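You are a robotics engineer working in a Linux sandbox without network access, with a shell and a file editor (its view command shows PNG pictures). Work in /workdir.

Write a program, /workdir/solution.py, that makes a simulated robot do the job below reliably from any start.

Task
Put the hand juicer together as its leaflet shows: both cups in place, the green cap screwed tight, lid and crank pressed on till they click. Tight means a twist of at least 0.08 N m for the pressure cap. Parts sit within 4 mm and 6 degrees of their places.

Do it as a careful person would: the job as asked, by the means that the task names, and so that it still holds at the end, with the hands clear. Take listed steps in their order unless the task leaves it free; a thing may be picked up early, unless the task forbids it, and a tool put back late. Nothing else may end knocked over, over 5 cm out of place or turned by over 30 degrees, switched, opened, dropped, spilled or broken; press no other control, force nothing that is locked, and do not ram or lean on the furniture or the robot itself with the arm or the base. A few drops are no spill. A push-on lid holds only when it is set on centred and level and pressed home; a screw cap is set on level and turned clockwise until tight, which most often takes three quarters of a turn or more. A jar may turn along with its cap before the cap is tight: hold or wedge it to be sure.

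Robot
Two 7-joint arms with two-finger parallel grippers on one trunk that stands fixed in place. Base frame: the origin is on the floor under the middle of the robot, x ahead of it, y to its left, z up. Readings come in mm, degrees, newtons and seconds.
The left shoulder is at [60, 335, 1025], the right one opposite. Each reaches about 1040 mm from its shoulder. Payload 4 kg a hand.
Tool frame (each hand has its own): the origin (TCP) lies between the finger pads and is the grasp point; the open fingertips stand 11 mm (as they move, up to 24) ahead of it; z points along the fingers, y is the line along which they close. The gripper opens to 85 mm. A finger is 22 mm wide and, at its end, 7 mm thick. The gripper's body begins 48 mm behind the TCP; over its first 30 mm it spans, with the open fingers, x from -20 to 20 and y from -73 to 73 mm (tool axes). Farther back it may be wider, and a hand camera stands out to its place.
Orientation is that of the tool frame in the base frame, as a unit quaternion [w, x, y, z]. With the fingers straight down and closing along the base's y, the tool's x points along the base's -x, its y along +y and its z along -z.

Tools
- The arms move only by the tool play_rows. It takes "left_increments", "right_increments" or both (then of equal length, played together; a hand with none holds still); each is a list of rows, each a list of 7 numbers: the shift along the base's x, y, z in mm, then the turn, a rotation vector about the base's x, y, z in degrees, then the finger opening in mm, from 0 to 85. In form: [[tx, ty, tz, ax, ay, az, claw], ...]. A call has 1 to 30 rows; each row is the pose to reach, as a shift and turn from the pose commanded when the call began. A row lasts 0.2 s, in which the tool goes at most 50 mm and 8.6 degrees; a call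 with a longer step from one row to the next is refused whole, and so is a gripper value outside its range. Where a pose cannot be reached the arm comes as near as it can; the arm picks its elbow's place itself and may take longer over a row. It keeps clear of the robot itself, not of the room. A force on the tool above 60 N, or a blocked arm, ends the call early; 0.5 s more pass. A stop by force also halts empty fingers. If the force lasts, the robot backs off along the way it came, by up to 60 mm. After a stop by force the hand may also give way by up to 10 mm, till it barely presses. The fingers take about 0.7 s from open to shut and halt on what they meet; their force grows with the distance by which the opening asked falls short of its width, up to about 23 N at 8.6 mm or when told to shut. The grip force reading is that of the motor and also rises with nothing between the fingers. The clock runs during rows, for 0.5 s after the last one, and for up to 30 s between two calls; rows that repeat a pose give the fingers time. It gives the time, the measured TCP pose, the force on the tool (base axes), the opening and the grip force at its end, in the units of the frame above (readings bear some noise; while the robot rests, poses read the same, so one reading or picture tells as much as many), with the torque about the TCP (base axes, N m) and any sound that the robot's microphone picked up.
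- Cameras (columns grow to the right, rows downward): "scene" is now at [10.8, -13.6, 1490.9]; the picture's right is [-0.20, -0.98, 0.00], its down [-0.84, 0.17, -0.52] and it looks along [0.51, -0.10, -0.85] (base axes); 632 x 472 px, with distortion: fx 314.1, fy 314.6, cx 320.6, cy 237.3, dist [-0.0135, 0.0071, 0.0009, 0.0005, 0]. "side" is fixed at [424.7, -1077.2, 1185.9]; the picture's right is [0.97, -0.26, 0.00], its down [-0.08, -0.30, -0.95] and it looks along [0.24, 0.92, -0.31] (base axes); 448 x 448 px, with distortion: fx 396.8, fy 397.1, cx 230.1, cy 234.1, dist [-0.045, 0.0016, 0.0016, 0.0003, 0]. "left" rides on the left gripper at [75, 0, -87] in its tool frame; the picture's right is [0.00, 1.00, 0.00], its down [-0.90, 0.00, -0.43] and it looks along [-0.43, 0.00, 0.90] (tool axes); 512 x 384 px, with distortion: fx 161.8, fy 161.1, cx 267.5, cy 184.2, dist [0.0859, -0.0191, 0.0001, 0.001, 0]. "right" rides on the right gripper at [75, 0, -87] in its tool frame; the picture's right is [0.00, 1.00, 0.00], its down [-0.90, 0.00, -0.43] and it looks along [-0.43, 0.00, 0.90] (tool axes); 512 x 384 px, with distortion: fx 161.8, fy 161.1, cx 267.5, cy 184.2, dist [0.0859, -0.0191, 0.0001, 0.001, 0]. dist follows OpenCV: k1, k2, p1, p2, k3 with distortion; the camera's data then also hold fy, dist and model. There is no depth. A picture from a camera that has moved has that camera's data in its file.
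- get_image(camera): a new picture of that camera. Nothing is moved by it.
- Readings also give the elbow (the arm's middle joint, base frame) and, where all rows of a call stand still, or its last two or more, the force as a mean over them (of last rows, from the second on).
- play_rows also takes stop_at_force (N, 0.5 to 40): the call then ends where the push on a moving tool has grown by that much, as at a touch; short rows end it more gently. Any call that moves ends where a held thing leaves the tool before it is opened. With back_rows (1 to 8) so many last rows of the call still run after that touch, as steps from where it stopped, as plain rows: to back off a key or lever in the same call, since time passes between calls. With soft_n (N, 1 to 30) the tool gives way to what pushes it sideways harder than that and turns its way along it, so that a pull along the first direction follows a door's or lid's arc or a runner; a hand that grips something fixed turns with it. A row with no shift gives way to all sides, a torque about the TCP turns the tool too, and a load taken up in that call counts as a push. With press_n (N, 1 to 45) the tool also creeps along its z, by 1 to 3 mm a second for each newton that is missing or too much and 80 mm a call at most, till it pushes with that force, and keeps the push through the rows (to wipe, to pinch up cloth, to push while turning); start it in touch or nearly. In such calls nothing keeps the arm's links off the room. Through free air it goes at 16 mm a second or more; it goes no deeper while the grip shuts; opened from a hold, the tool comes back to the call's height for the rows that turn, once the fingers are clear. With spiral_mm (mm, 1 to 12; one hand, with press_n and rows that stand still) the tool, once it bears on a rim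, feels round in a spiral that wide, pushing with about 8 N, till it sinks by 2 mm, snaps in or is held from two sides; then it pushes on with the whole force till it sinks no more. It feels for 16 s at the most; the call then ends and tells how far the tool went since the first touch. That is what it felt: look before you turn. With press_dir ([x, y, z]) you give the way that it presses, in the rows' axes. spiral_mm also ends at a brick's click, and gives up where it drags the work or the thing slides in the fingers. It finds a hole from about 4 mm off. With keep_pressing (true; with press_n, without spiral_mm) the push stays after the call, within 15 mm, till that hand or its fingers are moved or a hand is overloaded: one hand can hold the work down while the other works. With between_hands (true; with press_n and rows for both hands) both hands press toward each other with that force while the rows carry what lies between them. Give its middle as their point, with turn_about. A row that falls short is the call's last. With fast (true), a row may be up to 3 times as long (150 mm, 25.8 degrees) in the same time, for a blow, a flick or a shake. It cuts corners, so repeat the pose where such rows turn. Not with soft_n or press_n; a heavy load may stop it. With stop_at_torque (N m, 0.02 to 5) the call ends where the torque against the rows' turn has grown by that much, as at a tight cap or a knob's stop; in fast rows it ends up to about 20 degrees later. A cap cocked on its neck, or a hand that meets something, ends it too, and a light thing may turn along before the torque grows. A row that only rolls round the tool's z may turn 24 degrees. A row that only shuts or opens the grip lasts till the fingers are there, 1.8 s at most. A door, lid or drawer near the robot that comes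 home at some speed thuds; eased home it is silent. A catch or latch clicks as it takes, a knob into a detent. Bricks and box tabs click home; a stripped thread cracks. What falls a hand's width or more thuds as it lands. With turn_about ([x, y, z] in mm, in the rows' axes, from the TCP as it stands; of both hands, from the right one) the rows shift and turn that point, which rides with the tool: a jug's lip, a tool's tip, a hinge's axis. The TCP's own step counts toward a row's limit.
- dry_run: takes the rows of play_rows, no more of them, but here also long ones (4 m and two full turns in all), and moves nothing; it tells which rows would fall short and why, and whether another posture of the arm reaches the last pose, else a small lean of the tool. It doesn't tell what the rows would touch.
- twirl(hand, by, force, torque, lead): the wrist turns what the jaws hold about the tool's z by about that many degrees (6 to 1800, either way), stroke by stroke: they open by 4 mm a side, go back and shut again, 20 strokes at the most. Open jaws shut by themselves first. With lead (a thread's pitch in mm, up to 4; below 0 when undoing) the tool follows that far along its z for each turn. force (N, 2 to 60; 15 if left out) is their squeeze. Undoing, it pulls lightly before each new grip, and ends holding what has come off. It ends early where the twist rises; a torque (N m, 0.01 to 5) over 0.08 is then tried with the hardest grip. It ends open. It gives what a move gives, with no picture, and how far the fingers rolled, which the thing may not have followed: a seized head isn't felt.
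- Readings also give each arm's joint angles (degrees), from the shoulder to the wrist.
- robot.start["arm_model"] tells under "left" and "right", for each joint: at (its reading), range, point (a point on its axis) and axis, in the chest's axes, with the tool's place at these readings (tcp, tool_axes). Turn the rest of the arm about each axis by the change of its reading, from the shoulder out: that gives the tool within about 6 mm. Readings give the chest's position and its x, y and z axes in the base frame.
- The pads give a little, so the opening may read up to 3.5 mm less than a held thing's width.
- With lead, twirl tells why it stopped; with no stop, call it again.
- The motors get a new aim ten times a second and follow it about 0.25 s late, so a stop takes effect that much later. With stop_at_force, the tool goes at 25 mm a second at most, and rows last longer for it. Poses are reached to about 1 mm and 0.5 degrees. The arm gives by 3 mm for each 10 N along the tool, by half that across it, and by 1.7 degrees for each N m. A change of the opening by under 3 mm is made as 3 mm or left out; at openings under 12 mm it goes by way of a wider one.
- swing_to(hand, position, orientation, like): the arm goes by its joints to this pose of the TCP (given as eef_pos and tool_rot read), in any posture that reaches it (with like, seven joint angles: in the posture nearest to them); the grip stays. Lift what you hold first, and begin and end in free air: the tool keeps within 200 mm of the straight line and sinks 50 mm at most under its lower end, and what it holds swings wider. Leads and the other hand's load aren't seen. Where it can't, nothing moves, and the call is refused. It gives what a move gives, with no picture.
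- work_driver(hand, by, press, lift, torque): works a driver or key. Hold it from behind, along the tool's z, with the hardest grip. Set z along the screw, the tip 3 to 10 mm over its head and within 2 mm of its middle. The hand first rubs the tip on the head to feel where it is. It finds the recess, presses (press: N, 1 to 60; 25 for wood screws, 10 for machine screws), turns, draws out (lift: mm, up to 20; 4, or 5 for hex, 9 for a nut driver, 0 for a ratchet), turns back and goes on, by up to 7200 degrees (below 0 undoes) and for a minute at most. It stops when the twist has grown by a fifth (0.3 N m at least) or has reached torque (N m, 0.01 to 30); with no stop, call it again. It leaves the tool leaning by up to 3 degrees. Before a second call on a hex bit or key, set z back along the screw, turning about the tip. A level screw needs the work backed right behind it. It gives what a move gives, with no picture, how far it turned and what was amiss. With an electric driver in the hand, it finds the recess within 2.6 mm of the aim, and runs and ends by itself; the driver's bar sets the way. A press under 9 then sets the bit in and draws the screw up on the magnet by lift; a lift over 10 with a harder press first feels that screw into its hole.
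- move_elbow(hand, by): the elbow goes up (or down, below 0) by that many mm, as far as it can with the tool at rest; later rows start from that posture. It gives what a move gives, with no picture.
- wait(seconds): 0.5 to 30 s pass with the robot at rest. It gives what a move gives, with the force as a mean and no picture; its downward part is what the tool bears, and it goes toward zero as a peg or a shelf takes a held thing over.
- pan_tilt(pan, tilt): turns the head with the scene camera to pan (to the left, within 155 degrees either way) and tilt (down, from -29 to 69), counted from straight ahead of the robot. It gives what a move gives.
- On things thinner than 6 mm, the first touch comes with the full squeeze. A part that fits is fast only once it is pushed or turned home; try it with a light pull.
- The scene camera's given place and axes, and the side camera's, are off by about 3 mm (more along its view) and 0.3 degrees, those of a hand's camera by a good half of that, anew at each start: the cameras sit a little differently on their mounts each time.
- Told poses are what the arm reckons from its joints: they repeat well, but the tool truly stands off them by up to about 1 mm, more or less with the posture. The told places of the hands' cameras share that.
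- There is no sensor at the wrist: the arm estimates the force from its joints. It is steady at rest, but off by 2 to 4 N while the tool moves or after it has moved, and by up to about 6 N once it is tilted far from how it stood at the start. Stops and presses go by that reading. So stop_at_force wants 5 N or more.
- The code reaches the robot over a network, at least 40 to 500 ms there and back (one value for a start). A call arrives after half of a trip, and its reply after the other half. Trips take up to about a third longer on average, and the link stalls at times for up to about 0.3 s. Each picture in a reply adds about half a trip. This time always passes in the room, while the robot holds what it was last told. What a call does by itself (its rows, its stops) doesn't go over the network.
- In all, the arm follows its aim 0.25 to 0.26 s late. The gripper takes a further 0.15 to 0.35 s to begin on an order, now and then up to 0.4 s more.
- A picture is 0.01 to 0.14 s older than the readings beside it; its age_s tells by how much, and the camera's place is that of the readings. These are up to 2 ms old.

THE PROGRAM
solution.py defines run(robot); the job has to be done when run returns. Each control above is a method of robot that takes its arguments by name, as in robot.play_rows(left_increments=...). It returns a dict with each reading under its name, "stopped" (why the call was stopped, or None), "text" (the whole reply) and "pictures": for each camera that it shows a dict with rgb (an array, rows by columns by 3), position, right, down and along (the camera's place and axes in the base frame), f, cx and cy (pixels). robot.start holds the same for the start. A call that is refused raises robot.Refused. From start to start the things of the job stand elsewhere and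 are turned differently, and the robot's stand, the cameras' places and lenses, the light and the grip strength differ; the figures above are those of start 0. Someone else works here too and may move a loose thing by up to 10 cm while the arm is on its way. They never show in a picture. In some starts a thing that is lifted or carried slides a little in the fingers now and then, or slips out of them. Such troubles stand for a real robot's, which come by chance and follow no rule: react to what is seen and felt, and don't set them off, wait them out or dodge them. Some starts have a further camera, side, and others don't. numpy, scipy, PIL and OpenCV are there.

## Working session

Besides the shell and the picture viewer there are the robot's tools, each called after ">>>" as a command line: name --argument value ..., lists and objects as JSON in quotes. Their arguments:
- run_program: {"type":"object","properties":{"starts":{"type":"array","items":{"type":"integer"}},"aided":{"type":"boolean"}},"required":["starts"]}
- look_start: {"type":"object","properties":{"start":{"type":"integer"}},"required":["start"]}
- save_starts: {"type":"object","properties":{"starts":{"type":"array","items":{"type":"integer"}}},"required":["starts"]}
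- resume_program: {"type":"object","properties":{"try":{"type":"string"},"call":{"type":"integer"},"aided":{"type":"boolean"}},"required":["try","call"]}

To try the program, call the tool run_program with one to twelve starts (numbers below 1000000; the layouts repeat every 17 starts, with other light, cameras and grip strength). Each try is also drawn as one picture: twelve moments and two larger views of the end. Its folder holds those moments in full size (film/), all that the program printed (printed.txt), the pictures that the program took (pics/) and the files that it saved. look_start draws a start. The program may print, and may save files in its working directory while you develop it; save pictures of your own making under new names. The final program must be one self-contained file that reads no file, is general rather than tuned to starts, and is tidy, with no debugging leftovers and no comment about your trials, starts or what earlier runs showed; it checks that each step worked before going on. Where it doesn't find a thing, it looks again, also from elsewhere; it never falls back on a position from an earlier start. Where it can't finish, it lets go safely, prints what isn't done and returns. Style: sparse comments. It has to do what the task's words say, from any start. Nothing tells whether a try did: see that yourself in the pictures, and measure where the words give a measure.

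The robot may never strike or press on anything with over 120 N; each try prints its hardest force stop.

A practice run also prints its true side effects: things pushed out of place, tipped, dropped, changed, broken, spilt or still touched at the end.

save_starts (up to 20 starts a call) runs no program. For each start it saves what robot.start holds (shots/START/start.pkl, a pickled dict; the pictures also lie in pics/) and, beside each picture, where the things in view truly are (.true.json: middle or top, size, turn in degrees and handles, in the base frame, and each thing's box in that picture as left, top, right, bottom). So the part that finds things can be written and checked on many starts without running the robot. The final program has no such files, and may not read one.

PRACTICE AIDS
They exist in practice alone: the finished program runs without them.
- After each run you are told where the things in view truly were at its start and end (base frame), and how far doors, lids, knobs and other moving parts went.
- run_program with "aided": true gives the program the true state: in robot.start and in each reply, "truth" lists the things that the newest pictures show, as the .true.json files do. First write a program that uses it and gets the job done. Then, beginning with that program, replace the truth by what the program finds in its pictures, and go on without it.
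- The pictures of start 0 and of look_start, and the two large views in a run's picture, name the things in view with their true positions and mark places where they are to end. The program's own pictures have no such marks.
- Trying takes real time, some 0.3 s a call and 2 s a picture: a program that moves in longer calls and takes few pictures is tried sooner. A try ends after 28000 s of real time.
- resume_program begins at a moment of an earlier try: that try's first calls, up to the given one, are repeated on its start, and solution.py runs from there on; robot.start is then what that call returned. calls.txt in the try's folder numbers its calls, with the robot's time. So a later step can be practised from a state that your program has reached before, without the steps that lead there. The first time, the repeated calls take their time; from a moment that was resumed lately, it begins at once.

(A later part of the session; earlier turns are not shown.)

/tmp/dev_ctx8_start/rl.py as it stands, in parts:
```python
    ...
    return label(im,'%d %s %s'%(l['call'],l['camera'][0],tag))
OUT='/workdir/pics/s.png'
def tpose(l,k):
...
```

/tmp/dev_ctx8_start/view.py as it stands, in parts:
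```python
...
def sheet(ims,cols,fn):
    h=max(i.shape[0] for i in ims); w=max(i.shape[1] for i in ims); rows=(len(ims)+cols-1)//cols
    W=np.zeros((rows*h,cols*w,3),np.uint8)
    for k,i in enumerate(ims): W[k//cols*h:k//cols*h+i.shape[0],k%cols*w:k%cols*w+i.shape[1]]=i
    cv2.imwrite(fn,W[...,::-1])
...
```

```bash
cd /workdir; sed -n 395,660p solution.py; grep -n "note(\|peek(\|checkpoint\|truth\|__import__\|open(" solution.py; grep -n -A3 "except Trouble:" solution.py
```

```text
# Functions of log red/green, log green/blue and log brightness, each relative to the board.
COLOURS = {
    "green": lambda a, b, v: above(-a, 0.2, 0.04) * above(b - a, 0.25, 0.05),
    "orange": lambda a, b, v: above(a + b + 0.45 * v, 0.2, 0.06),
    "brown": lambda a, b, v: above(a - b, 0.03, 0.04) * above(a, 0.07, 0.04) * above(-v, 0.35, 0.1),
    "black": lambda a, b, v: above(-a - b - 0.15 * v, 0.0, 0.05) * above(-v, 0.45, 0.12),
    "steel": lambda a, b, v: above(-a - b, 0.0, 0.07) * above(-v, 0.0, 0.15),
    "grey": lambda a, b, v: above(-a - b, 0.15, 0.05),
    "pale": lambda a, b, v: above(-a - b, 0.15, 0.05) * above(v, -0.2, 0.1),
    "clear": lambda a, b, v: np.clip(0.5 - a - b, 0, 1) * above(v, -0.9, 0.1),
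}


class View:
    """One picture with its camera. mount is the camera's offset from its told place; hand is the tool that bears it."""

    def __init__(self, picture, mount, hand=None, opening=85.0, strangers=()):
        axes = np.array([picture[k] for k in ("right", "down", "along")], float).T
        self.told = frame(picture["position"], Rotation.from_matrix(axes).as_matrix())
        self.mount, self.hand = mount, hand
        self.focal = vec(picture["f"], picture.get("fy", picture["f"]))
        self.centre = vec(picture["cx"], picture["cy"]) - 0.5
        self.dist = picture.get("dist", np.zeros(5))
        self.rgb = cv2.GaussianBlur(np.asarray(picture["rgb"], np.float32), (0, 0), 0.6)
        self.gx, self.gy = (cv2.Scharr(self.rgb, -1, *d, scale=1 / 32) for d in ((1, 0), (0, 1)))
        self.grain = 1.5 + float(np.median(norm(self.gx)))
        self.free = np.zeros(self.rgb.shape[:2], np.float32)
        self.free[2:-2, 2:-2] = 1
        if hand is not None:
            self.mask(hand, hand_pieces(opening)[:-3])
        for T, width in strangers:
            self.mask(T, hand_pieces(width))
        xx, xy, yy = ((a * b).sum(2) for a, b in ((self.gx, self.gx), (self.gx, self.gy), (self.gy, self.gy)))
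        ways = np.dstack([xx - yy, 2 * xy]) * (self.free / (xx + yy + (3 * self.grain) ** 2))[..., None]
        self.ways = cv2.GaussianBlur(ways, (0, 0), 1.2)
        self.tones, self.likes = np.log(self.rgb + 8), {}

    def balance(self, board):
        """Takes the board's wood as the measure of colour and brightness."""
        grid = np.mgrid[-400:400:40j, -160:160:16j, 12:12:1j].reshape(3, -1).T
        uv = self.project(apply(board, grid))
        tones = sample(self.tones, uv[sample(self.free, uv) > 0.99])
        wood = tones[(tones[:, 0] - tones[:, 2] > 0.25) & (tones[:, 0] - tones[:, 1] < 0.33)]
        if len(wood) < 20:
            wood = tones if len(tones) else self.tones.reshape(-1, 3)
        self.tones -= np.median(wood, 0)
        return self

    def like(self, colour):
        if colour not in self.likes:
            r, g, b = cv2.split(self.tones)
            self.likes[colour] = COLOURS[colour](r - g, g - b, g) * self.free
        return self.likes[colour]

    def paint(self, mask, points):
        uv = self.project(points)
        uv = uv[uv[:, 0] > -1e4]
        if len(uv):
            cv2.fillConvexPoly(mask, cv2.convexHull(np.round(uv).astype(np.int32)), 1)

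    @property
    def pose(self):
        return self.told @ self.mount

    @property
    def eye(self):
        return self.pose[:3, 3]

    def mask(self, T, pieces):
        """Leaves out the pixels that these pieces of a hand at T cover."""
        hidden = np.zeros(self.free.shape, np.uint8)
        for piece in pieces:
            self.paint(hidden, apply(T, filled(piece)))
        self.free[cv2.dilate(hidden, np.ones((3, 3), np.uint8)) > 0] = 0

    def shifted(self, by):
        view = copy.copy(self)
        view.told = frame(by) @ self.told
        return view

    def shows(self, point, others=()):
        return sample(self.free, self.project(point[None]))[0] > 0.5 and not covered(point[None], self.eye, others)[0]

    def unmasked(self):
        view = copy.copy(self)
        view.free = np.ones_like(self.free)
        return view

    def project(self, points):
        P = self.pose
        c = (points - P[:3, 3]) @ P[:3, :3]
        x, y = c[..., 0] / np.maximum(c[..., 2], 1), c[..., 1] / np.maximum(c[..., 2], 1)
        k1, k2, p1, p2, k3 = self.dist
        r2 = x * x + y * y
        q = np.minimum(r2, 3.6)
        k = 1 + q * (k1 + q * (k2 + q * k3))
        uv = np.stack([x * k + 2 * p1 * x * y + p2 * (r2 + 2 * x * x),
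                       y * k + 2 * p2 * x * y + p1 * (r2 + 2 * y * y)], -1) * self.focal + self.centre
        uv[r2 > 9] = -2e4
        return uv

    def slopes(self, points):
        """Pixels, and how they move per mm along each axis."""
        uv = self.project(points + np.vstack([np.zeros(3), np.eye(3)])[:, None])
        return uv[0], (uv[1:] - uv[0]).transpose(1, 2, 0)

    def outline(self, shape, T, others=()):
        """The shape's edge points that show: places, pixels, pixel normals, pixel slopes, pixel lengths."""
        p, tangent, out = shape.edges(apply(inv(T), self.eye))
        p, tangent, out = apply(T, p), tangent @ T[:3, :3].T, out @ T[:3, :3].T
        uv, J = self.slopes(p)
        seen = sample(self.free, uv) > 0.99
        seen[seen] = ~covered(p[seen] + 0.5 * out[seen], self.eye, others)
        along = np.einsum("nij,nj->ni", J[seen], tangent[seen])
        return p[seen], uv[seen], unit(along[:, ::-1] * vec(1, -1)), J[seen], norm(along) * shape.gap

    def match(self, shape, T, reach, others=()):
        """For each edge point: its place, pixels per mm across the edge, the way to the picture's edge, a weight."""
        p, uv, n, J, length = self.outline(shape, T, others)
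        if len(p) < 4:
            return np.zeros((0, 3)), np.zeros((0, 3)), np.zeros(0), np.zeros(0), np.zeros(0)
        offsets = np.arange(-np.ceil(reach) - 0.5, np.ceil(reach) + 0.6, 0.5)
        at = uv[:, None] + offsets[:, None] * n[:, None]
        gx, gy = sample(self.gx, at), sample(self.gy, at)
        nx, ny = n[:, 0, None, None], n[:, 1, None, None]
        across = norm(gx * nx + gy * ny)
        clean = np.maximum(across ** 2 - 3 * norm(gy * nx - gx * ny) ** 2, 0) * (sample(self.free, at) > 0.99)
        strength = (clean / (across ** 2 + (1.5 * self.grain) ** 2))[:, 1:-1]
        before, here, after = across[:, :-2], across[:, 1:-1], across[:, 2:]
        strength *= (here >= before) & (here > after)
        best = np.argmax(strength * here ** 0.25 * np.exp(-(offsets[1:-1] / reach) ** 2), 1)
        i = np.arange(len(p)), best
        fine = 0.25 * (after[i] - before[i]) / np.maximum(2 * here[i] - before[i] - after[i], 1e-6)
        length = np.minimum(length, 3.0)
        return p, np.einsum("ni,nij->nj", n, J), offsets[1:-1][best] + np.clip(fine, -0.3, 0.3), strength[i] * length, length


def sample(image, uv):
    flat = np.asarray(uv, np.float32).reshape(-1, 2)
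    padded = np.zeros((len(flat) // 256 + 1, 256, 2), np.float32)
    padded.reshape(-1, 2)[:len(flat)] = flat
    found = cv2.remap(image, padded, None, cv2.INTER_LINEAR).reshape((-1,) + image.shape[2:])
    return found[:len(flat)].reshape(np.shape(uv)[:-1] + image.shape[2:])


def covered(points, eye, others):
    hit = np.zeros(len(points), bool)
    for shape, T in others:
        middle, ray = apply(T, shape.middle) - points, eye - points
        t = np.clip((middle * ray).sum(1) / (ray * ray).sum(1), 0, 1)
        near = ~hit & (norm(middle - t[:, None] * ray) < shape.radius)
        if near.any():
            hit[near] = shape.hides(apply(inv(T), points[near]), apply(inv(T), eye))
    return hit


def lever(points, pull, pivot):
    return np.c_[pull, np.radians(np.cross(points - pivot, pull))]


def robust_step(A, way, weight, reach, so_far):
    step = np.zeros(len(so_far))
    for _ in range(4):
        w = weight / (1 + ((way - A @ step) / (0.3 * reach)) ** 2) / (1 + reach ** 2)
        step = np.linalg.solve((A.T * w) @ A + np.eye(len(step)), (A.T * w) @ way - so_far)
    return step


def fit(shape, T, views, freedom, others=(), reaches=(4, 3, 2, 1.5, 1.2), axes=np.eye(3), pivot=None, focus=np.inf):
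    """Moves the pose T onto the pictures' edges, most of all those within focus of the pivot.

    freedom holds the likely errors along and about axes, in mm and degrees.
    """
    pivot = shape.middle if pivot is None else pivot
    basis = np.kron(np.eye(2), axes) * np.asarray(freedom, float)
    total = np.zeros(6)
    for reach in reaches:
        p, pull, way, weight, _ = (np.concatenate(x) for x in zip(*[v.match(shape, T, reach, others) for v in views]))
        weight = weight / (1 + (norm(p - apply(T, pivot)) / focus) ** 4)
        step = robust_step(lever(p, pull, apply(T, pivot)) @ basis, way, weight, reach, total)
        T, total = nudged(T, basis @ step, pivot), total + step
    return T


def support(shape, T, views, others=()):
    """The share of the outline that the pictures bear out, in all of its directions, and its length in pixels."""
    _, pull, way, weight, length = (np.concatenate(x) for x in zip(*[v.match(shape, T, 1.5, others) for v in views]))
    sector = np.round(heading(pull.T) / 45).astype(int) % 4
    found, lengths = (np.bincount(sector, x, 4) for x in (weight * np.exp(-(way / 1.1) ** 2), length))
    return (np.sqrt(found).sum() / np.sqrt(lengths + 3).sum()) ** 2, length.sum()


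def patches(shape, T, view, others):
    """Pixels and pixel slopes of the shape's coloured faces that show, by colour."""
    p, eye = shape.skin + 0.5 * shape.normals, apply(inv(T), view.eye)
    facing = np.flatnonzero(((shape.normals * unit(eye - p)).sum(1) > 0.3) & (shape.colours != ""))
    facing = facing[::len(facing) // 80 + 1]
    facing = facing[~shape.hides(p[facing], eye)]
    p = apply(T, p[facing])
    uv, J = view.slopes(p)
    seen = (sample(view.free, uv) > 0.99) & ~covered(p, view.eye, others)
    colours = shape.colours[facing]
    return [(c, uv[seen & (colours == c)], J[seen & (colours == c)]) for c in sorted(set(colours[seen]))]


def colouring(shape, T, views, others=()):
    found = {}
    for view in views:
        for colour, uv, _ in patches(shape, T, view, others):
            found.setdefault(colour, []).extend(sample(view.like(colour), uv))
    return np.prod([np.mean(x) for x in found.values()]) ** (1 / len(found)) if found else 0.0


def scan(shape, T, views, others, radius, step, coloured=True):
    """The best level shift of the pose T, with its score."""
    ticks = np.arange(-radius, radius + 0.1, step)
    shifts = np.array(list(itertools.product(ticks, ticks)), np.float32)
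    edge, count, tint, tinted = np.zeros(len(shifts)), 20, np.zeros(len(shifts)), 5

    def moved(uv, J):
        return uv + (shifts @ J[:, :, :2].reshape(-1, 2).T).reshape(len(shifts), -1, 2)

    for view in views:
        _, uv, n, J, _ = view.outline(shape, T, others)
        uv, n, J = (x[::len(n) // 90 + 1] for x in (uv, n, J))
        doubled = np.c_[n[:, 0] ** 2 - n[:, 1] ** 2, 2 * n[:, 0] * n[:, 1]]
        edge += sample(view.ways, moved(uv, J)).reshape(len(shifts), -1) @ doubled.ravel()
        count += len(uv)
        for colour, uv, J in patches(shape, T, view, others) if coloured else ():
            tint += sample(view.like(colour), moved(uv[::2], J[::2])).sum(1)
            tinted += len(uv[::2])
    score = edge / count * (0.3 + tint / tinted)
    return score.max(), shift(*shifts[score.argmax()]) @ T


def calibrate(views, shape, T, freedom, trust):
    """Corrects the cameras' mounts in place, from their own fingertips and from a shape that they all see."""
    mounts = list({id(v.mount): v.mount for v in views}.values())
    slack = vec(2, 2, 3, 0.2, 0.2, 0.2)
    scale = np.r_[freedom, np.tile(slack, len(mounts))]
    total = np.r_[np.zeros(6), np.concatenate([np.r_[m[:3, 3], turn_of(m[:3, :3])] / slack for m in mounts])]
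    bare = {view: view.unmasked() for view in views if view.hand is not None}
    for reach in (3, 2, 1.5, 1.2, 1.2) if trust else (6, 5, 4, 3, 2):
        rows = []
        for view in views:
            column = 6 + 6 * [m is view.mount for m in mounts].index(True)
            targets = [(view, shape, T, trust)] + ([(bare[view], PADS, view.hand, 1.0)] if view in bare else [])
            for seen_in, target, pose, share in targets:
                p, pull, way, weight, _ = seen_in.match(target, pose, reach)
                A = np.zeros((len(p), len(scale)))
                A[:, :6] = lever(p, pull, apply(T, shape.middle)) * (target is shape)
                A[:, column:column + 6] = -lever(p, pull, view.eye) @ np.kron(np.eye(2), view.pose[:3, :3])
                rows.append((A * scale, way, weight * share))
        step = robust_step(*(np.concatenate(x) for x in zip(*rows)), reach, total)
        total, change = total + step, (step * scale).reshape(-1, 6)
        T = nudged(T, change[0], shape.middle)
        for mount, d in zip(mounts, change[1:]):
            mount[:] = mount @ frame(d[:3], turn(d[3:]))
    return T


# ---------------------------------------------------------------- arms

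UPPER_ARM, FOREARM, WRIST_TO_TCP, REACH = 420.8, 314.3, 309.5, 724.0
DOWN = frame(R=np.diag([-1.0, 1.0, -1.0]))
LENS = vec(75, 0, -87)
1543:            except Trouble:
1544-                self.travel(arm.other, arm.other.home)
1545-                self.travel(arm, arm.home)
1546-        self.rig.untwist(arm)
--
1609:            except Trouble:
1610-                continue
1611-        return None
1612-
```

>>> run_program --starts '[187,188,189,190,191,192,193,194,195,196,197,198]'

```text
start 187: the program ran to its end; ended at 944 s after 614 calls; force stops 0; side effects: none; picture: runs/039_start187/film.png
truly, at the start (base frame, mm): juicer stand middle [650.0, -94.0, 804.0], turned -91.0 degrees; juice cup middle [547.0, -334.0, 784.0], turned -165.0 degrees; juicer bowl middle [745.0, 275.0, 792.0], turned -17.0 degrees; seal ring middle [512.0, -7.0, 756.0], turned -4.0 degrees; auger middle [486.0, -423.0, 823.0], turned -156.0 degrees; strainer middle [825.0, -375.0, 781.0], turned 2.0 degrees; pulp cup middle [487.0, 117.0, 784.0], turned -12.0 degrees; pusher middle [477.0, -260.0, 773.0], turned 78.0 degrees; juicer lid middle [649.0, -479.0, 779.0], turned -80.0 degrees; crank middle [483.0, -103.0, 764.0], turned 121.0 degrees; pressure cap middle [796.0, 55.0, 761.0], turned 175.0 degrees; juicer board middle [630.0, -94.0, 748.0], turned -91.0 degrees
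truly, at the end (base frame, mm): juicer stand middle [650.0, -94.0, 804.0], turned -91.0 degrees; juice cup middle [648.0, -212.0, 790.0], turned -167.0 degrees; juicer bowl middle [661.0, -96.0, 872.0], turned -91.0 degrees; seal ring middle [652.0, -95.0, 841.0], turned -110.0 degrees; auger middle [651.0, -95.0, 921.0], turned -53.0 degrees; strainer middle [651.0, -96.0, 882.0], turned 133.0 degrees; pulp cup middle [654.0, 24.0, 790.0], turned 89.0 degrees; pusher middle [686.0, -97.0, 947.0], turned -30.0 degrees; juicer lid middle [651.0, -95.0, 927.0], turned -92.0 degrees; crank middle [618.0, -94.0, 995.0], turned -93.0 degrees; pressure cap middle [653.0, 8.0, 865.0], turned 49.0 degrees
Trouble with the pulp cup: it slipped out of the fingers.
Trouble with the seal: it slipped out of the fingers.

start 188: the program ran to its end; ended at 861 s after 558 calls; force stops 0; side effects: none; picture: runs/039_start188/film.png
truly, at the start (base frame, mm): juicer stand middle [660.0, -59.0, 804.0], turned -94.0 degrees; juice cup middle [768.0, -346.0, 784.0], turned 63.0 degrees; juicer bowl middle [617.0, 344.0, 792.0], turned -84.0 degrees; seal ring middle [679.0, 151.0, 756.0], turned 122.0 degrees; auger middle [488.0, -138.0, 823.0], turned -75.0 degrees; strainer middle [830.0, -259.0, 775.0], turned 50.0 degrees; pulp cup middle [518.0, 116.0, 784.0], turned 90.0 degrees; pusher middle [579.0, -264.0, 773.0], turned -136.0 degrees; juicer lid middle [580.0, -385.0, 779.0], turned 107.0 degrees; crank middle [489.0, -42.0, 764.0], turned 18.0 degrees; pressure cap middle [800.0, 53.0, 761.0], turned 60.0 degrees; juicer board middle [640.0, -58.0, 748.0], turned -94.0 degrees
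truly, at the end (base frame, mm): juicer stand middle [660.0, -59.0, 804.0], turned -94.0 degrees; juice cup middle [653.0, -176.0, 790.0], turned 150.0 degrees; juicer bowl middle [671.0, -59.0, 872.0], turned -94.0 degrees; seal ring middle [661.0, -58.0, 841.0], turned -150.0 degrees; auger middle [661.0, -58.0, 921.0], turned -4.0 degrees; strainer middle [660.0, -58.0, 882.0], turned -156.0 degrees; pulp cup middle [668.0, 60.0, 790.0], turned 162.0 degrees; pusher middle [696.0, -62.0, 949.0], turned 143.0 degrees; juicer lid middle [661.0, -58.0, 928.0], turned -95.0 degrees; crank middle [628.0, -56.0, 995.0], turned -94.0 degrees; pressure cap middle [669.0, 46.0, 865.0], turned 0.0 degrees

start 189: the program ran to its end; ended at 1056 s after 619 calls; force stops 0; side effects: none; picture: runs/039_start189/film.png
truly, at the start (base frame, mm): juicer stand middle [617.0, -75.0, 804.0], turned -91.0 degrees; juice cup middle [570.0, -409.0, 784.0], turned -82.0 degrees; juicer bowl middle [517.0, 289.0, 792.0], turned -94.0 degrees; seal ring middle [470.0, 104.0, 756.0], turned -142.0 degrees; auger middle [431.0, -403.0, 823.0], turned 48.0 degrees; strainer middle [687.0, -297.0, 788.0], turned -91.0 degrees; pulp cup middle [474.0, -110.0, 784.0], turned -90.0 degrees; pusher middle [738.0, -117.0, 773.0], turned 102.0 degrees; juicer lid middle [702.0, -438.0, 779.0], turned -96.0 degrees; crank middle [631.0, 111.0, 765.0], turned 48.0 degrees; pressure cap middle [755.0, 171.0, 761.0], turned -122.0 degrees; juicer board middle [597.0, -74.0, 748.0], turned -91.0 degrees
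truly, at the end (base frame, mm): juicer stand middle [617.0, -75.0, 804.0], turned -91.0 degrees; juice cup middle [614.0, -191.0, 790.0], turned -69.0 degrees; juicer bowl middle [627.0, -76.0, 872.0], turned -90.0 degrees; seal ring middle [617.0, -77.0, 841.0], turned -146.0 degrees; auger middle [617.0, -76.0, 921.0], turned 170.0 degrees; strainer middle [617.0, -77.0, 882.0], turned -3.0 degrees; pulp cup middle [619.0, 43.0, 790.0], turned 14.0 degrees; pusher middle [652.0, -77.0, 947.0], turned 3.0 degrees; juicer lid middle [617.0, -76.0, 927.0], turned -91.0 degrees; crank middle [584.0, -77.0, 995.0], turned -90.0 degrees; pressure cap middle [618.0, 28.0, 865.0], turned 162.0 degrees; kitchen cloth middle [638.0, -711.0, 763.0], its own corners [[606.0, -807.0, 746.0], [680.0, -779.0, 741.0], [649.0, -630.0, 741.0], [530.0, -682.0, 741.0]], 24% lying open
Trouble with the auger: it slipped out of the fingers.
Trouble with the auger: it slipped out of the fingers.

start 190: the program ran to its end; ended at 1174 s after 677 calls; force stops 0; side effects: none; picture: runs/039_start190/film.png
truly, at the start (base frame, mm): juicer stand middle [494.0, -13.0, 804.0], turned -90.0 degrees; juice cup middle [708.0, -153.0, 767.0], turned 105.0 degrees; juicer bowl middle [499.0, 339.0, 792.0], turned -170.0 degrees; seal ring middle [665.0, -77.0, 744.0], turned 115.0 degrees; auger middle [491.0, -234.0, 823.0], turned 161.0 degrees; strainer middle [707.0, -286.0, 775.0], turned -110.0 degrees; pulp cup middle [313.0, 196.0, 784.0], turned -157.0 degrees; pusher middle [353.0, -72.0, 773.0], turned 121.0 degrees; juicer lid middle [430.0, -432.0, 778.0], turned -132.0 degrees; crank middle [349.0, 60.0, 765.0], turned -64.0 degrees; pressure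 cap middle [661.0, 157.0, 755.0], turned -93.0 degrees; juicer board middle [474.0, -13.0, 748.0], turned -90.0 degrees
truly, at the end (base frame, mm): juicer stand middle [494.0, -13.0, 804.0], turned -90.0 degrees; juice cup middle [494.0, -131.0, 790.0], turned 114.0 degrees; juicer bowl middle [504.0, -12.0, 872.0], turned -91.0 degrees; seal ring middle [494.0, -12.0, 841.0], turned 128.0 degrees; auger middle [494.0, -12.0, 921.0], turned -64.0 degrees; strainer middle [494.0, -12.0, 882.0], turned 1.0 degrees; pulp cup middle [493.0, 104.0, 790.0], turned 128.0 degrees; pusher middle [529.0, -14.0, 949.0], turned 123.0 degrees; juicer lid middle [494.0, -12.0, 928.0], turned -91.0 degrees; crank middle [461.0, -10.0, 995.0], turned -93.0 degrees; pressure cap middle [496.0, 92.0, 865.0], turned 67.0 degrees; kitchen cloth middle [537.0, -761.0, 763.0], its own corners [[506.0, -857.0, 746.0], [579.0, -829.0, 741.0], [549.0, -681.0, 741.0], [430.0, -732.0, 741.0]], 24% lying open

start 191: the program ran to its end; ended at 1060 s after 572 calls; force stops 0; side effects: none; picture: runs/039_start191/film.png
truly, at the start (base frame, mm): juicer stand middle [509.0, 94.0, 804.0], turned -91.0 degrees; juice cup middle [330.0, -91.0, 784.0], turned 81.0 degrees; juicer bowl middle [556.0, 502.0, 792.0], turned 3.0 degrees; seal ring middle [377.0, -5.0, 756.0], turned -1.0 degrees; auger middle [412.0, -158.0, 823.0], turned 8.0 degrees; strainer middle [704.0, -170.0, 775.0], turned 57.0 degrees; pulp cup middle [426.0, 302.0, 784.0], turned -107.0 degrees; pusher middle [650.0, 144.0, 773.0], turned -59.0 degrees; juicer lid middle [536.0, -276.0, 779.0], turned 162.0 degrees; crank middle [660.0, 48.0, 758.0], turned -21.0 degrees; pressure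 cap middle [563.0, 361.0, 761.0], turned -47.0 degrees; juicer board middle [489.0, 95.0, 748.0], turned -91.0 degrees
truly, at the end (base frame, mm): juicer stand middle [509.0, 94.0, 804.0], turned -91.0 degrees; juice cup middle [507.0, -24.0, 790.0], turned -11.0 degrees; juicer bowl middle [520.0, 93.0, 872.0], turned -91.0 degrees; seal ring middle [510.0, 93.0, 841.0], turned 131.0 degrees; auger middle [510.0, 94.0, 921.0], turned 141.0 degrees; strainer middle [510.0, 94.0, 882.0], turned -122.0 degrees; pulp cup middle [512.0, 213.0, 790.0], turned -48.0 degrees; pusher middle [545.0, 94.0, 949.0], turned 78.0 degrees; juicer lid middle [509.0, 94.0, 928.0], turned -90.0 degrees; crank middle [477.0, 95.0, 995.0], turned -92.0 degrees; pressure cap middle [511.0, 198.0, 865.0], turned -47.0 degrees; kitchen cloth middle [538.0, -661.0, 763.0], its own corners [[506.0, -757.0, 746.0], [579.0, -729.0, 741.0], [549.0, -580.0, 741.0], [430.0, -632.0, 741.0]], 24% lying open

start 192: the program ran to its end; ended at 1047 s after 536 calls; force stops 0; side effects: none; picture: runs/039_start192/film.png
truly, at the start (base frame, mm): juicer stand middle [644.0, -48.0, 804.0], turned -90.0 degrees; juice cup middle [610.0, -263.0, 784.0], turned -141.0 degrees; juicer bowl middle [639.0, 285.0, 792.0], turned 6.0 degrees; seal ring middle [474.0, 68.0, 756.0], turned 147.0 degrees; auger middle [500.0, -297.0, 823.0], turned -70.0 degrees; strainer middle [757.0, -287.0, 788.0], turned 6.0 degrees; pulp cup middle [502.0, 151.0, 784.0], turned -90.0 degrees; pusher middle [501.0, -198.0, 773.0], turned -94.0 degrees; juicer lid middle [627.0, -386.0, 779.0], turned -90.0 degrees; crank middle [499.0, -47.0, 765.0], turned 131.0 degrees; pressure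 cap middle [631.0, 168.0, 761.0], turned 122.0 degrees; juicer board middle [624.0, -48.0, 748.0], turned -90.0 degrees
truly, at the end (base frame, mm): juicer stand middle [644.0, -48.0, 804.0], turned -90.0 degrees; juice cup middle [645.0, -165.0, 790.0], turned -139.0 degrees; juicer bowl middle [655.0, -47.0, 872.0], turned -89.0 degrees; seal ring middle [645.0, -48.0, 841.0], turned 147.0 degrees; auger middle [645.0, -48.0, 921.0], turned 18.0 degrees; strainer middle [645.0, -48.0, 882.0], turned 53.0 degrees; pulp cup middle [642.0, 70.0, 790.0], turned -72.0 degrees; pusher middle [680.0, -47.0, 949.0], turned 161.0 degrees; juicer lid middle [645.0, -47.0, 928.0], turned -91.0 degrees; crank middle [612.0, -48.0, 995.0], turned -90.0 degrees; pressure cap middle [643.0, 56.0, 865.0], turned 0.0 degrees

start 193: the program ran to its end; ended at 993 s after 608 calls; force stops 0; side effects: none; picture: runs/039_start193/film.png
truly, at the start (base frame, mm): juicer stand middle [514.0, 96.0, 804.0], turned -88.0 degrees; juice cup middle [472.0, -115.0, 784.0], turned 4.0 degrees; juicer bowl middle [451.0, 479.0, 792.0], turned 57.0 degrees; seal ring middle [320.0, 209.0, 754.0], turned -156.0 degrees; auger middle [344.0, -24.0, 823.0], turned 147.0 degrees; strainer middle [659.0, -141.0, 788.0], turned -77.0 degrees; pulp cup middle [649.0, 330.0, 784.0], turned -73.0 degrees; pusher middle [376.0, -270.0, 773.0], turned -78.0 degrees; juicer lid middle [487.0, -310.0, 779.0], turned -83.0 degrees; crank middle [355.0, 272.0, 765.0], turned 41.0 degrees; pressure cap middle [531.0, 282.0, 761.0], turned -10.0 degrees; juicer board middle [494.0, 95.0, 748.0], turned -88.0 degrees
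truly, at the end (base frame, mm): juicer stand middle [514.0, 95.0, 804.0], turned -88.0 degrees; juice cup middle [519.0, -23.0, 790.0], turned 126.0 degrees; juicer bowl middle [524.0, 98.0, 872.0], turned -89.0 degrees; seal ring middle [514.0, 97.0, 841.0], turned 136.0 degrees; auger middle [514.0, 97.0, 921.0], turned -78.0 degrees; strainer middle [514.0, 97.0, 882.0], turned 0.0 degrees; pulp cup middle [510.0, 213.0, 790.0], turned -55.0 degrees; pusher middle [549.0, 98.0, 947.0], turned 146.0 degrees; juicer lid middle [514.0, 97.0, 927.0], turned -89.0 degrees; crank middle [481.0, 95.0, 995.0], turned -87.0 degrees; pressure cap middle [512.0, 201.0, 865.0], turned -15.0 degrees; kitchen cloth middle [538.0, -661.0, 763.0], its own corners [[506.0, -757.0, 746.0], [579.0, -729.0, 741.0], [549.0, -580.0, 741.0], [430.0, -632.0, 741.0]], 24% lying open
Trouble with the seal: the right arm cannot get there.
Trouble with the lid: it slipped out of the fingers.
Trouble with the crank: it slipped out of the fingers.
Trouble with the crank: it slipped out of the fingers.

start 194: the program ran to its end; ended at 856 s after 521 calls; force stops 0; side effects: none; picture: runs/039_start194/film.png
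truly, at the start (base frame, mm): juicer stand middle [569.0, -112.0, 804.0], turned -88.0 degrees; juice cup middle [406.0, -256.0, 784.0], turned -63.0 degrees; juicer bowl middle [552.0, 279.0, 792.0], turned -62.0 degrees; seal ring middle [388.0, -24.0, 756.0], turned 69.0 degrees; auger middle [401.0, -424.0, 823.0], turned 137.0 degrees; strainer middle [702.0, -376.0, 788.0], turned -113.0 degrees; pulp cup middle [421.0, 82.0, 784.0], turned -88.0 degrees; pusher middle [463.0, -507.0, 773.0], turned 160.0 degrees; juicer lid middle [552.0, -381.0, 779.0], turned -2.0 degrees; crank middle [362.0, 67.0, 757.0], turned -170.0 degrees; pressure cap middle [709.0, -133.0, 761.0], turned 116.0 degrees; juicer board middle [549.0, -113.0, 748.0], turned -88.0 degrees
truly, at the end (base frame, mm): juicer stand middle [569.0, -112.0, 804.0], turned -88.0 degrees; juice cup middle [573.0, -231.0, 790.0], turned -77.0 degrees; juicer bowl middle [578.0, -111.0, 872.0], turned -88.0 degrees; seal ring middle [567.0, -111.0, 841.0], turned 62.0 degrees; auger middle [567.0, -111.0, 921.0], turned -87.0 degrees; strainer middle [568.0, -112.0, 882.0], turned 173.0 degrees; pulp cup middle [564.0, 6.0, 790.0], turned 5.0 degrees; pusher middle [602.0, -109.0, 947.0], turned -62.0 degrees; juicer lid middle [568.0, -111.0, 927.0], turned -86.0 degrees; crank middle [534.0, -113.0, 995.0], turned -87.0 degrees; pressure cap middle [565.0, -7.0, 865.0], turned 102.0 degrees

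start 195: the program ran to its end; ended at 1593 s after 854 calls; force stops 0; side effects: ju juice cup on the floor; picture: runs/039_start195/film.png
truly, at the start (base frame, mm): juicer stand middle [572.0, 29.0, 804.0], turned -86.0 degrees; juice cup middle [342.0, -253.0, 767.0], turned -86.0 degrees; juicer bowl middle [465.0, 365.0, 792.0], turned 16.0 degrees; seal ring middle [425.0, 130.0, 756.0], turned -86.0 degrees; auger middle [447.0, -370.0, 823.0], turned 123.0 degrees; strainer middle [660.0, -186.0, 788.0], turned -86.0 degrees; pulp cup middle [420.0, 220.0, 784.0], turned -86.0 degrees; pusher middle [693.0, 92.0, 773.0], turned 169.0 degrees; juicer lid middle [642.0, -353.0, 779.0], turned 151.0 degrees; crank middle [408.0, -50.0, 764.0], turned 127.0 degrees; pressure cap middle [607.0, 241.0, 761.0], turned -10.0 degrees; juicer board middle [552.0, 28.0, 748.0], turned -86.0 degrees
truly, at the end (base frame, mm): juicer stand middle [572.0, 29.0, 804.0], turned -86.0 degrees; juice cup middle [483.0, -107.0, 27.0], turned 19.0 degrees; juicer bowl middle [465.0, 365.0, 792.0], turned 16.0 degrees; seal ring middle [425.0, 130.0, 756.0], turned -86.0 degrees; auger middle [447.0, -370.0, 823.0], turned 123.0 degrees; strainer middle [660.0, -186.0, 788.0], turned -86.0 degrees; pulp cup middle [564.0, 146.0, 790.0], turned -9.0 degrees; pusher middle [693.0, 92.0, 773.0], turned 169.0 degrees; juicer lid middle [642.0, -353.0, 779.0], turned 151.0 degrees; crank middle [408.0, -50.0, 764.0], turned 127.0 degrees; pressure cap middle [607.0, 241.0, 761.0], turned -10.0 degrees; kitchen cloth middle [587.0, -661.0, 763.0], its own corners [[556.0, -757.0, 746.0], [629.0, -729.0, 741.0], [599.0, -581.0, 741.0], [480.0, -632.0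, 741.0]], 24% lying open
Trouble with the juice cup: it slipped out of the fingers.
Trouble with the juice cup: it is no longer where it was.
Trouble with the juice cup: the fingers missed it.
Trouble with the juice cup: it is not to be found.
Trouble with the juice cup: the fingers missed it.
Trouble with the juice cup: the fingers missed it.
Trouble with the juice cup: the fingers missed it.
Trouble with the juice cup: there is no way to take it.
Trouble with the juice cup: it is not to be found.
Stopped: the juice cup could not be put in place. Not done: juice cup, bowl, cap, seal, strainer, auger, lid, pusher, crank.

start 196: the program ran to its end; ended at 742 s after 486 calls; force stops 0; side effects: none; picture: runs/039_start196/film.png
truly, at the start (base frame, mm): juicer stand middle [588.0, -52.0, 804.0], turned -90.0 degrees; juice cup middle [485.0, -260.0, 784.0], turned 165.0 degrees; juicer bowl middle [589.0, 324.0, 792.0], turned -89.0 degrees; seal ring middle [447.0, 94.0, 756.0], turned -26.0 degrees; auger middle [505.0, -385.0, 823.0], turned 139.0 degrees; strainer middle [664.0, -272.0, 788.0], turned -90.0 degrees; pulp cup middle [428.0, 230.0, 784.0], turned 58.0 degrees; pusher middle [747.0, -182.0, 761.0], turned 111.0 degrees; juicer lid middle [662.0, -416.0, 779.0], turned 143.0 degrees; crank middle [448.0, -46.0, 773.0], turned 0.0 degrees; pressure cap middle [478.0, 315.0, 761.0], turned 62.0 degrees; juicer board middle [568.0, -52.0, 748.0], turned -90.0 degrees
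truly, at the end (base frame, mm): juicer stand middle [588.0, -52.0, 804.0], turned -90.0 degrees; juice cup middle [588.0, -170.0, 790.0], turned 150.0 degrees; juicer bowl middle [598.0, -52.0, 872.0], turned -90.0 degrees; seal ring middle [588.0, -52.0, 841.0], turned -33.0 degrees; auger middle [588.0, -52.0, 921.0], turned -88.0 degrees; strainer middle [587.0, -52.0, 882.0], turned -74.0 degrees; pulp cup middle [587.0, 67.0, 790.0], turned 133.0 degrees; pusher middle [623.0, -53.0, 947.0], turned -130.0 degrees; juicer lid middle [588.0, -52.0, 927.0], turned -91.0 degrees; crank middle [555.0, -54.0, 995.0], turned -88.0 degrees; pressure cap middle [588.0, 52.0, 865.0], turned 78.0 degrees; kitchen cloth middle [638.0, -761.0, 763.0], its own corners [[606.0, -857.0, 746.0], [680.0, -829.0, 741.0], [649.0, -680.0, 741.0], [530.0, -732.0, 741.0]], 24% lying open

start 197: the program ran to its end; ended at 1055 s after 649 calls; force stops 0; side effects: none; picture: runs/039_start197/film.png
truly, at the start (base frame, mm): juicer stand middle [564.0, -19.0, 804.0], turned -90.0 degrees; juice cup middle [425.0, -219.0, 784.0], turned -90.0 degrees; juicer bowl middle [579.0, 373.0, 792.0], turned 78.0 degrees; seal ring middle [366.0, 103.0, 752.0], turned -108.0 degrees; auger middle [417.0, -391.0, 823.0], turned -36.0 degrees; strainer middle [707.0, -289.0, 788.0], turned -7.0 degrees; pulp cup middle [389.0, 190.0, 784.0], turned 114.0 degrees; pusher middle [540.0, -215.0, 773.0], turned -81.0 degrees; juicer lid middle [591.0, -440.0, 777.0], turned -90.0 degrees; crank middle [358.0, -13.0, 758.0], turned -165.0 degrees; pressure cap middle [686.0, 42.0, 761.0], turned 110.0 degrees; juicer board middle [544.0, -19.0, 748.0], turned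 -90.0 degrees; juicer leaflet middle [887.0, -251.0, 873.0], turned -87.0 degrees
truly, at the end (base frame, mm): juicer stand middle [564.0, -19.0, 804.0], turned -90.0 degrees; juice cup middle [564.0, -137.0, 790.0], turned -51.0 degrees; juicer bowl middle [573.0, -18.0, 872.0], turned -90.0 degrees; seal ring middle [563.0, -18.0, 841.0], turned -35.0 degrees; auger middle [563.0, -17.0, 921.0], turned 0.0 degrees; strainer middle [563.0, -18.0, 882.0], turned 84.0 degrees; pulp cup middle [563.0, 99.0, 790.0], turned -173.0 degrees; pusher middle [599.0, -17.0, 947.0], turned -46.0 degrees; juicer lid middle [563.0, -18.0, 927.0], turned -90.0 degrees; crank middle [530.0, -17.0, 995.0], turned -90.0 degrees; pressure cap middle [563.0, 86.0, 865.0], turned 15.0 degrees; kitchen cloth middle [587.0, -761.0, 763.0], its own corners [[556.0, -857.0, 746.0], [629.0, -829.0, 741.0], [599.0, -681.0, 741.0], [480.0, -732.0, 741.0]], 24% lying open
Trouble with the cap: the fingers missed it.
Trouble with the crank: it slipped out of the fingers.

start 198: the program ran to its end; ended at 928 s after 552 calls; force stops 0; side effects: none; picture: runs/039_start198/film.png
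truly, at the start (base frame, mm): juicer stand middle [516.0, -15.0, 804.0], turned -87.0 degrees; juice cup middle [513.0, -232.0, 784.0], turned -41.0 degrees; juicer bowl middle [507.0, 354.0, 792.0], turned 31.0 degrees; seal ring middle [366.0, 105.0, 756.0], turned 43.0 degrees; auger middle [446.0, -331.0, 823.0], turned 109.0 degrees; strainer middle [733.0, 67.0, 775.0], turned 89.0 degrees; pulp cup middle [364.0, 177.0, 784.0], turned -87.0 degrees; pusher middle [411.0, -200.0, 773.0], turned 89.0 degrees; juicer lid middle [573.0, -361.0, 779.0], turned -85.0 degrees; crank middle [353.0, -21.0, 765.0], turned -152.0 degrees; pressure cap middle [435.0, 168.0, 761.0], turned 76.0 degrees; juicer board middle [496.0, -16.0, 748.0], turned -87.0 degrees; juicer leaflet middle [851.0, -337.0, 873.0], turned -91.0 degrees
truly, at the end (base frame, mm): juicer stand middle [516.0, -15.0, 804.0], turned -87.0 degrees; juice cup middle [524.0, -133.0, 790.0], turned 98.0 degrees; juicer bowl middle [525.0, -14.0, 872.0], turned -87.0 degrees; seal ring middle [515.0, -14.0, 841.0], turned -45.0 degrees; auger middle [514.0, -14.0, 921.0], turned -166.0 degrees; strainer middle [515.0, -14.0, 882.0], turned 56.0 degrees; pulp cup middle [509.0, 104.0, 790.0], turned 7.0 degrees; pusher middle [550.0, -13.0, 947.0], turned 106.0 degrees; juicer lid middle [515.0, -14.0, 927.0], turned -87.0 degrees; crank middle [481.0, -16.0, 995.0], turned -87.0 degrees; pressure cap middle [510.0, 90.0, 865.0], turned 65.0 degrees; kitchen cloth middle [538.0, -761.0, 763.0], its own corners [[506.0, -857.0, 746.0], [580.0, -829.0, 741.0], [549.0, -680.0, 741.0], [430.0, -732.0, 741.0]], 24% lying open
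```

```bash
cd /workdir; sed -n 60,95p runs/039_start195/calls.txt | cut -c1-200; ls runs/039_start195/pics | head -50 | tr '\n' ' '; for d in runs/0[23]*_start{25,42,59,76,93,110,127,144,161,178}; do [ -f $d/notes.txt ] && { echo == $d; grep "juice cup" $d/notes.txt | head -12 | cut -c1-190; }; done
```

```text
60 118.4 s play_rows
61 118.4 s get_image
62 118.6 s dry_run
63 123.0 s play_rows
64 123.1 s get_image
65 128.4 s dry_run
66 129.3 s play_rows
67 132.1 s play_rows
68 133.5 s play_rows
69 133.6 s get_image
70 134.6 s play_rows
71 137.0 s play_rows
72 139.1 s play_rows
73 140.6 s play_rows
74 140.7 s get_image
75 141.1 s dry_run
76 143.2 s play_rows
77 143.3 s dry_run
78 144.3 s play_rows
79 145.8 s play_rows
80 145.9 s get_image
81 146.1 s dry_run
82 147.9 s play_rows
83 148.0 s get_image
84 148.2 s dry_run
85 151.3 s play_rows
86 151.4 s get_image
87 151.6 s dry_run
88 153.6 s play_rows
89 153.7 s get_image
90 174.5 s move_elbow
91 174.6 s dry_run
92 176.4 s play_rows
93 176.4 s get_image
94 176.7 s dry_run
95 179.6 s play_rows
000_left.json 000_left.png 000_right.json 000_right.png 000_scene.json 000_scene.png 000_side.json 000_side.png 004_scene.json 004_scene.png 006_left.json 006_left.png 007_right.json 007_right.png 010_left.json 010_left.png 011_right.json 011_right.png 013_left.json 013_left.png 014_right.json 014_right.png 016_left.json 016_left.png 017_right.json 017_right.png 020_left.json 020_left.png 021_right.json 021_right.png 023_left.json 023_left.png 024_right.json 024_right.png 033_left.json 033_left.png 037_left.json 037_left.png 042_left.json 042_left.png 048_left.json 048_left.png 059_left.json 059_left.png 060_right.json 060_right.png 066_left.json 066_left.png 067_right.json 067_right.png == runs/029_start93
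23 28s surveyed juice cup: score=0.33 err[0.1 -0.3 0.4] tilt 86:88
52 110s located juice cup: score=0.40 by=2.03 err[-0.2 -0.9 -1.5] tilt 88:88
52 110s plan juice cup: arm=left kind=[0 -24 0] cost=6.79 final=True opening=78.50 goal=[578.6 -89.0 757.9] err[-0.2 -0.9 -1.5] tilt 88:88
53 Trouble with the juice cup: the left arm cannot get there.
57 122s located juice cup: score=0.38 by=0.19 err[-0.2 -1.1 -1.5] tilt 88:88
57 122s plan juice cup: arm=left kind=[0 -24 0] cost=8.79 final=True opening=78.50 goal=[578.6 -89.0 757.9] err[-0.2 -1.1 -1.5] tilt 88:88
59 Trouble with the juice cup: the left arm cannot get there.
63 136s located juice cup: score=0.36 by=0.20 err[-0.4 -0.9 -1.5] tilt 88:88
63 136s plan juice cup: arm=left kind=[0 -24 0] cost=10.81 final=True opening=78.50 goal=[578.6 -89.0 757.9] err[-0.4 -0.9 -1.5] tilt 88:88
64 Trouble with the juice cup: the left arm cannot get there.
68 149s located juice cup: score=0.36 by=0.54 err[-0.3 -0.7 -1.1] tilt 88:88
68 149s plan juice cup: arm=left kind=[0 45 0] cost=4.82 final=False opening=78.50 goal=[444.0 -170.1 752.0] err[-0.3 -0.7 -1.1] tilt 88:88
== runs/037_start161
24 33s surveyed juice cup: score=0.37 err[-0.5 0.4 -0.1] tilt 87:88
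64 132s located juice cup: score=0.39 by=0.46 err[-0.2 0.2 0.1] tilt 87:88
64 132s plan juice cup: arm=right kind=[0 -125 0] cost=9.26 final=False opening=78.50 goal=[526.1 -173.2 777.1] err[-0.2 0.2 0.1] tilt 87:88
69 143s pregrasp juice cup: score=0.41 err[-0.2 0.2 0.1] tilt 87:88
72 150s gripped juice cup: width=57.40 expected=56.50 err[-0.2 0.1 0.1] tilt 87:88
74 151s in hand juice cup: support=[0.46 470.4] moved=[-1.3 -0.18 0.35 -0.19 0.84 -0.31] err[-0.1 0.2 -0.3] tilt 87:87
78 156s in hand juice cup: support=[0.45 470.5] moved=[0.03 0.02 -0.02 0.00 0.02 0.03] err[-0.7 -0.3 0.6] tilt 87:86
80 160s set down juice cup: left=1.47 err[-0.1 -0.4 -0.4] tilt 87:87
89 171s located juice cup: score=0.38 by=3.25 err[-0.1 0.6 -0.2] tilt 87:88
89 171s plan juice cup: arm=right kind=[0 -24 0] cost=4.84 final=True opening=78.50 goal=[579.0 -88.8 758.1] err[-0.1 0.6 -0.2] tilt 87:88
95 182s pregrasp juice cup: score=0.41 err[-0.1 0.6 -0.2] tilt 87:88
98 188s gripped juice cup: width=56.70 expected=56.50 err[0.3 0.6 -0.3] tilt 87:88
== runs/038_start178
24 36s surveyed juice cup: score=0.42 err[-0.7 0.0 -0.8] tilt 87:88
70 146s located juice cup: score=0.40 by=1.18 err[0.1 -0.2 0.0] tilt 88:88
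70 146s plan juice cup: arm=right kind=[0 -125 0] cost=9.56 final=False opening=78.50 goal=[526.8 -172.8 777.1] err[0.1 -0.2 0.0] tilt 88:88
75 158s pregrasp juice cup: score=0.40 err[0.1 -0.2 0.0] tilt 88:88
78 164s gripped juice cup: width=57.20 expected=56.50 err[0.1 0.2 -0.1] tilt 88:88
79 Trouble with the juice cup: it slipped out of the fingers.
92 182s wide juice cup: score=0.18 at=[277.2 -400.7 774.0] 
98 212s located juice cup: score=0.24 by=215.83 err[992.8 562.6 749.3] tilt 85:88
104 221s located juice cup: score=0.21 by=161.68 err[845.8 629.8 744.4] tilt 89:88
116 238s wide juice cup: score=0.19 at=[507.0 -257.0 752.7] err[845.8 629.8 744.4] tilt 89:88
125 266s located juice cup: score=0.20 by=169.03 err[876.2 632.0 740.8] tilt 90:88
131 278s located juice cup: score=0.22 by=103.82 err[822.9 543.0 737.9] tilt 87:88
```

```bash
cd /workdir; ls runs/039_start195/pics | grep png | sed -n 26,44p | tr '\n' ' '; cd dev; cat > t.py <<'EOF'
from rl import *
from view import sheet
import glob,cv2
fs=sorted(glob.glob('../runs/039_start195/pics/*.png'))[28:37]
ims=[]
for f in fs:
    im=cv2.imread(f)[...,::-1].copy(); cv2.putText(im,f.split('/')[-1],(5,20),0,0.7,(255,0,0),2); ims.append(im)
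sheet(ims,3,'/workdir/pics/s.png')
EOF
python3 t.py
```

```text
076_right.png 080_right.png 086_right.png 092_right.png 098_right.png 101_right.png 105_right.png 108_right.png 113_right.png 116_right.png 120_right.png 123_right.png 126_right.png 129_right.png 133_right.png 136_right.png 143_scene.png 145_left.png 146_right.png 
```

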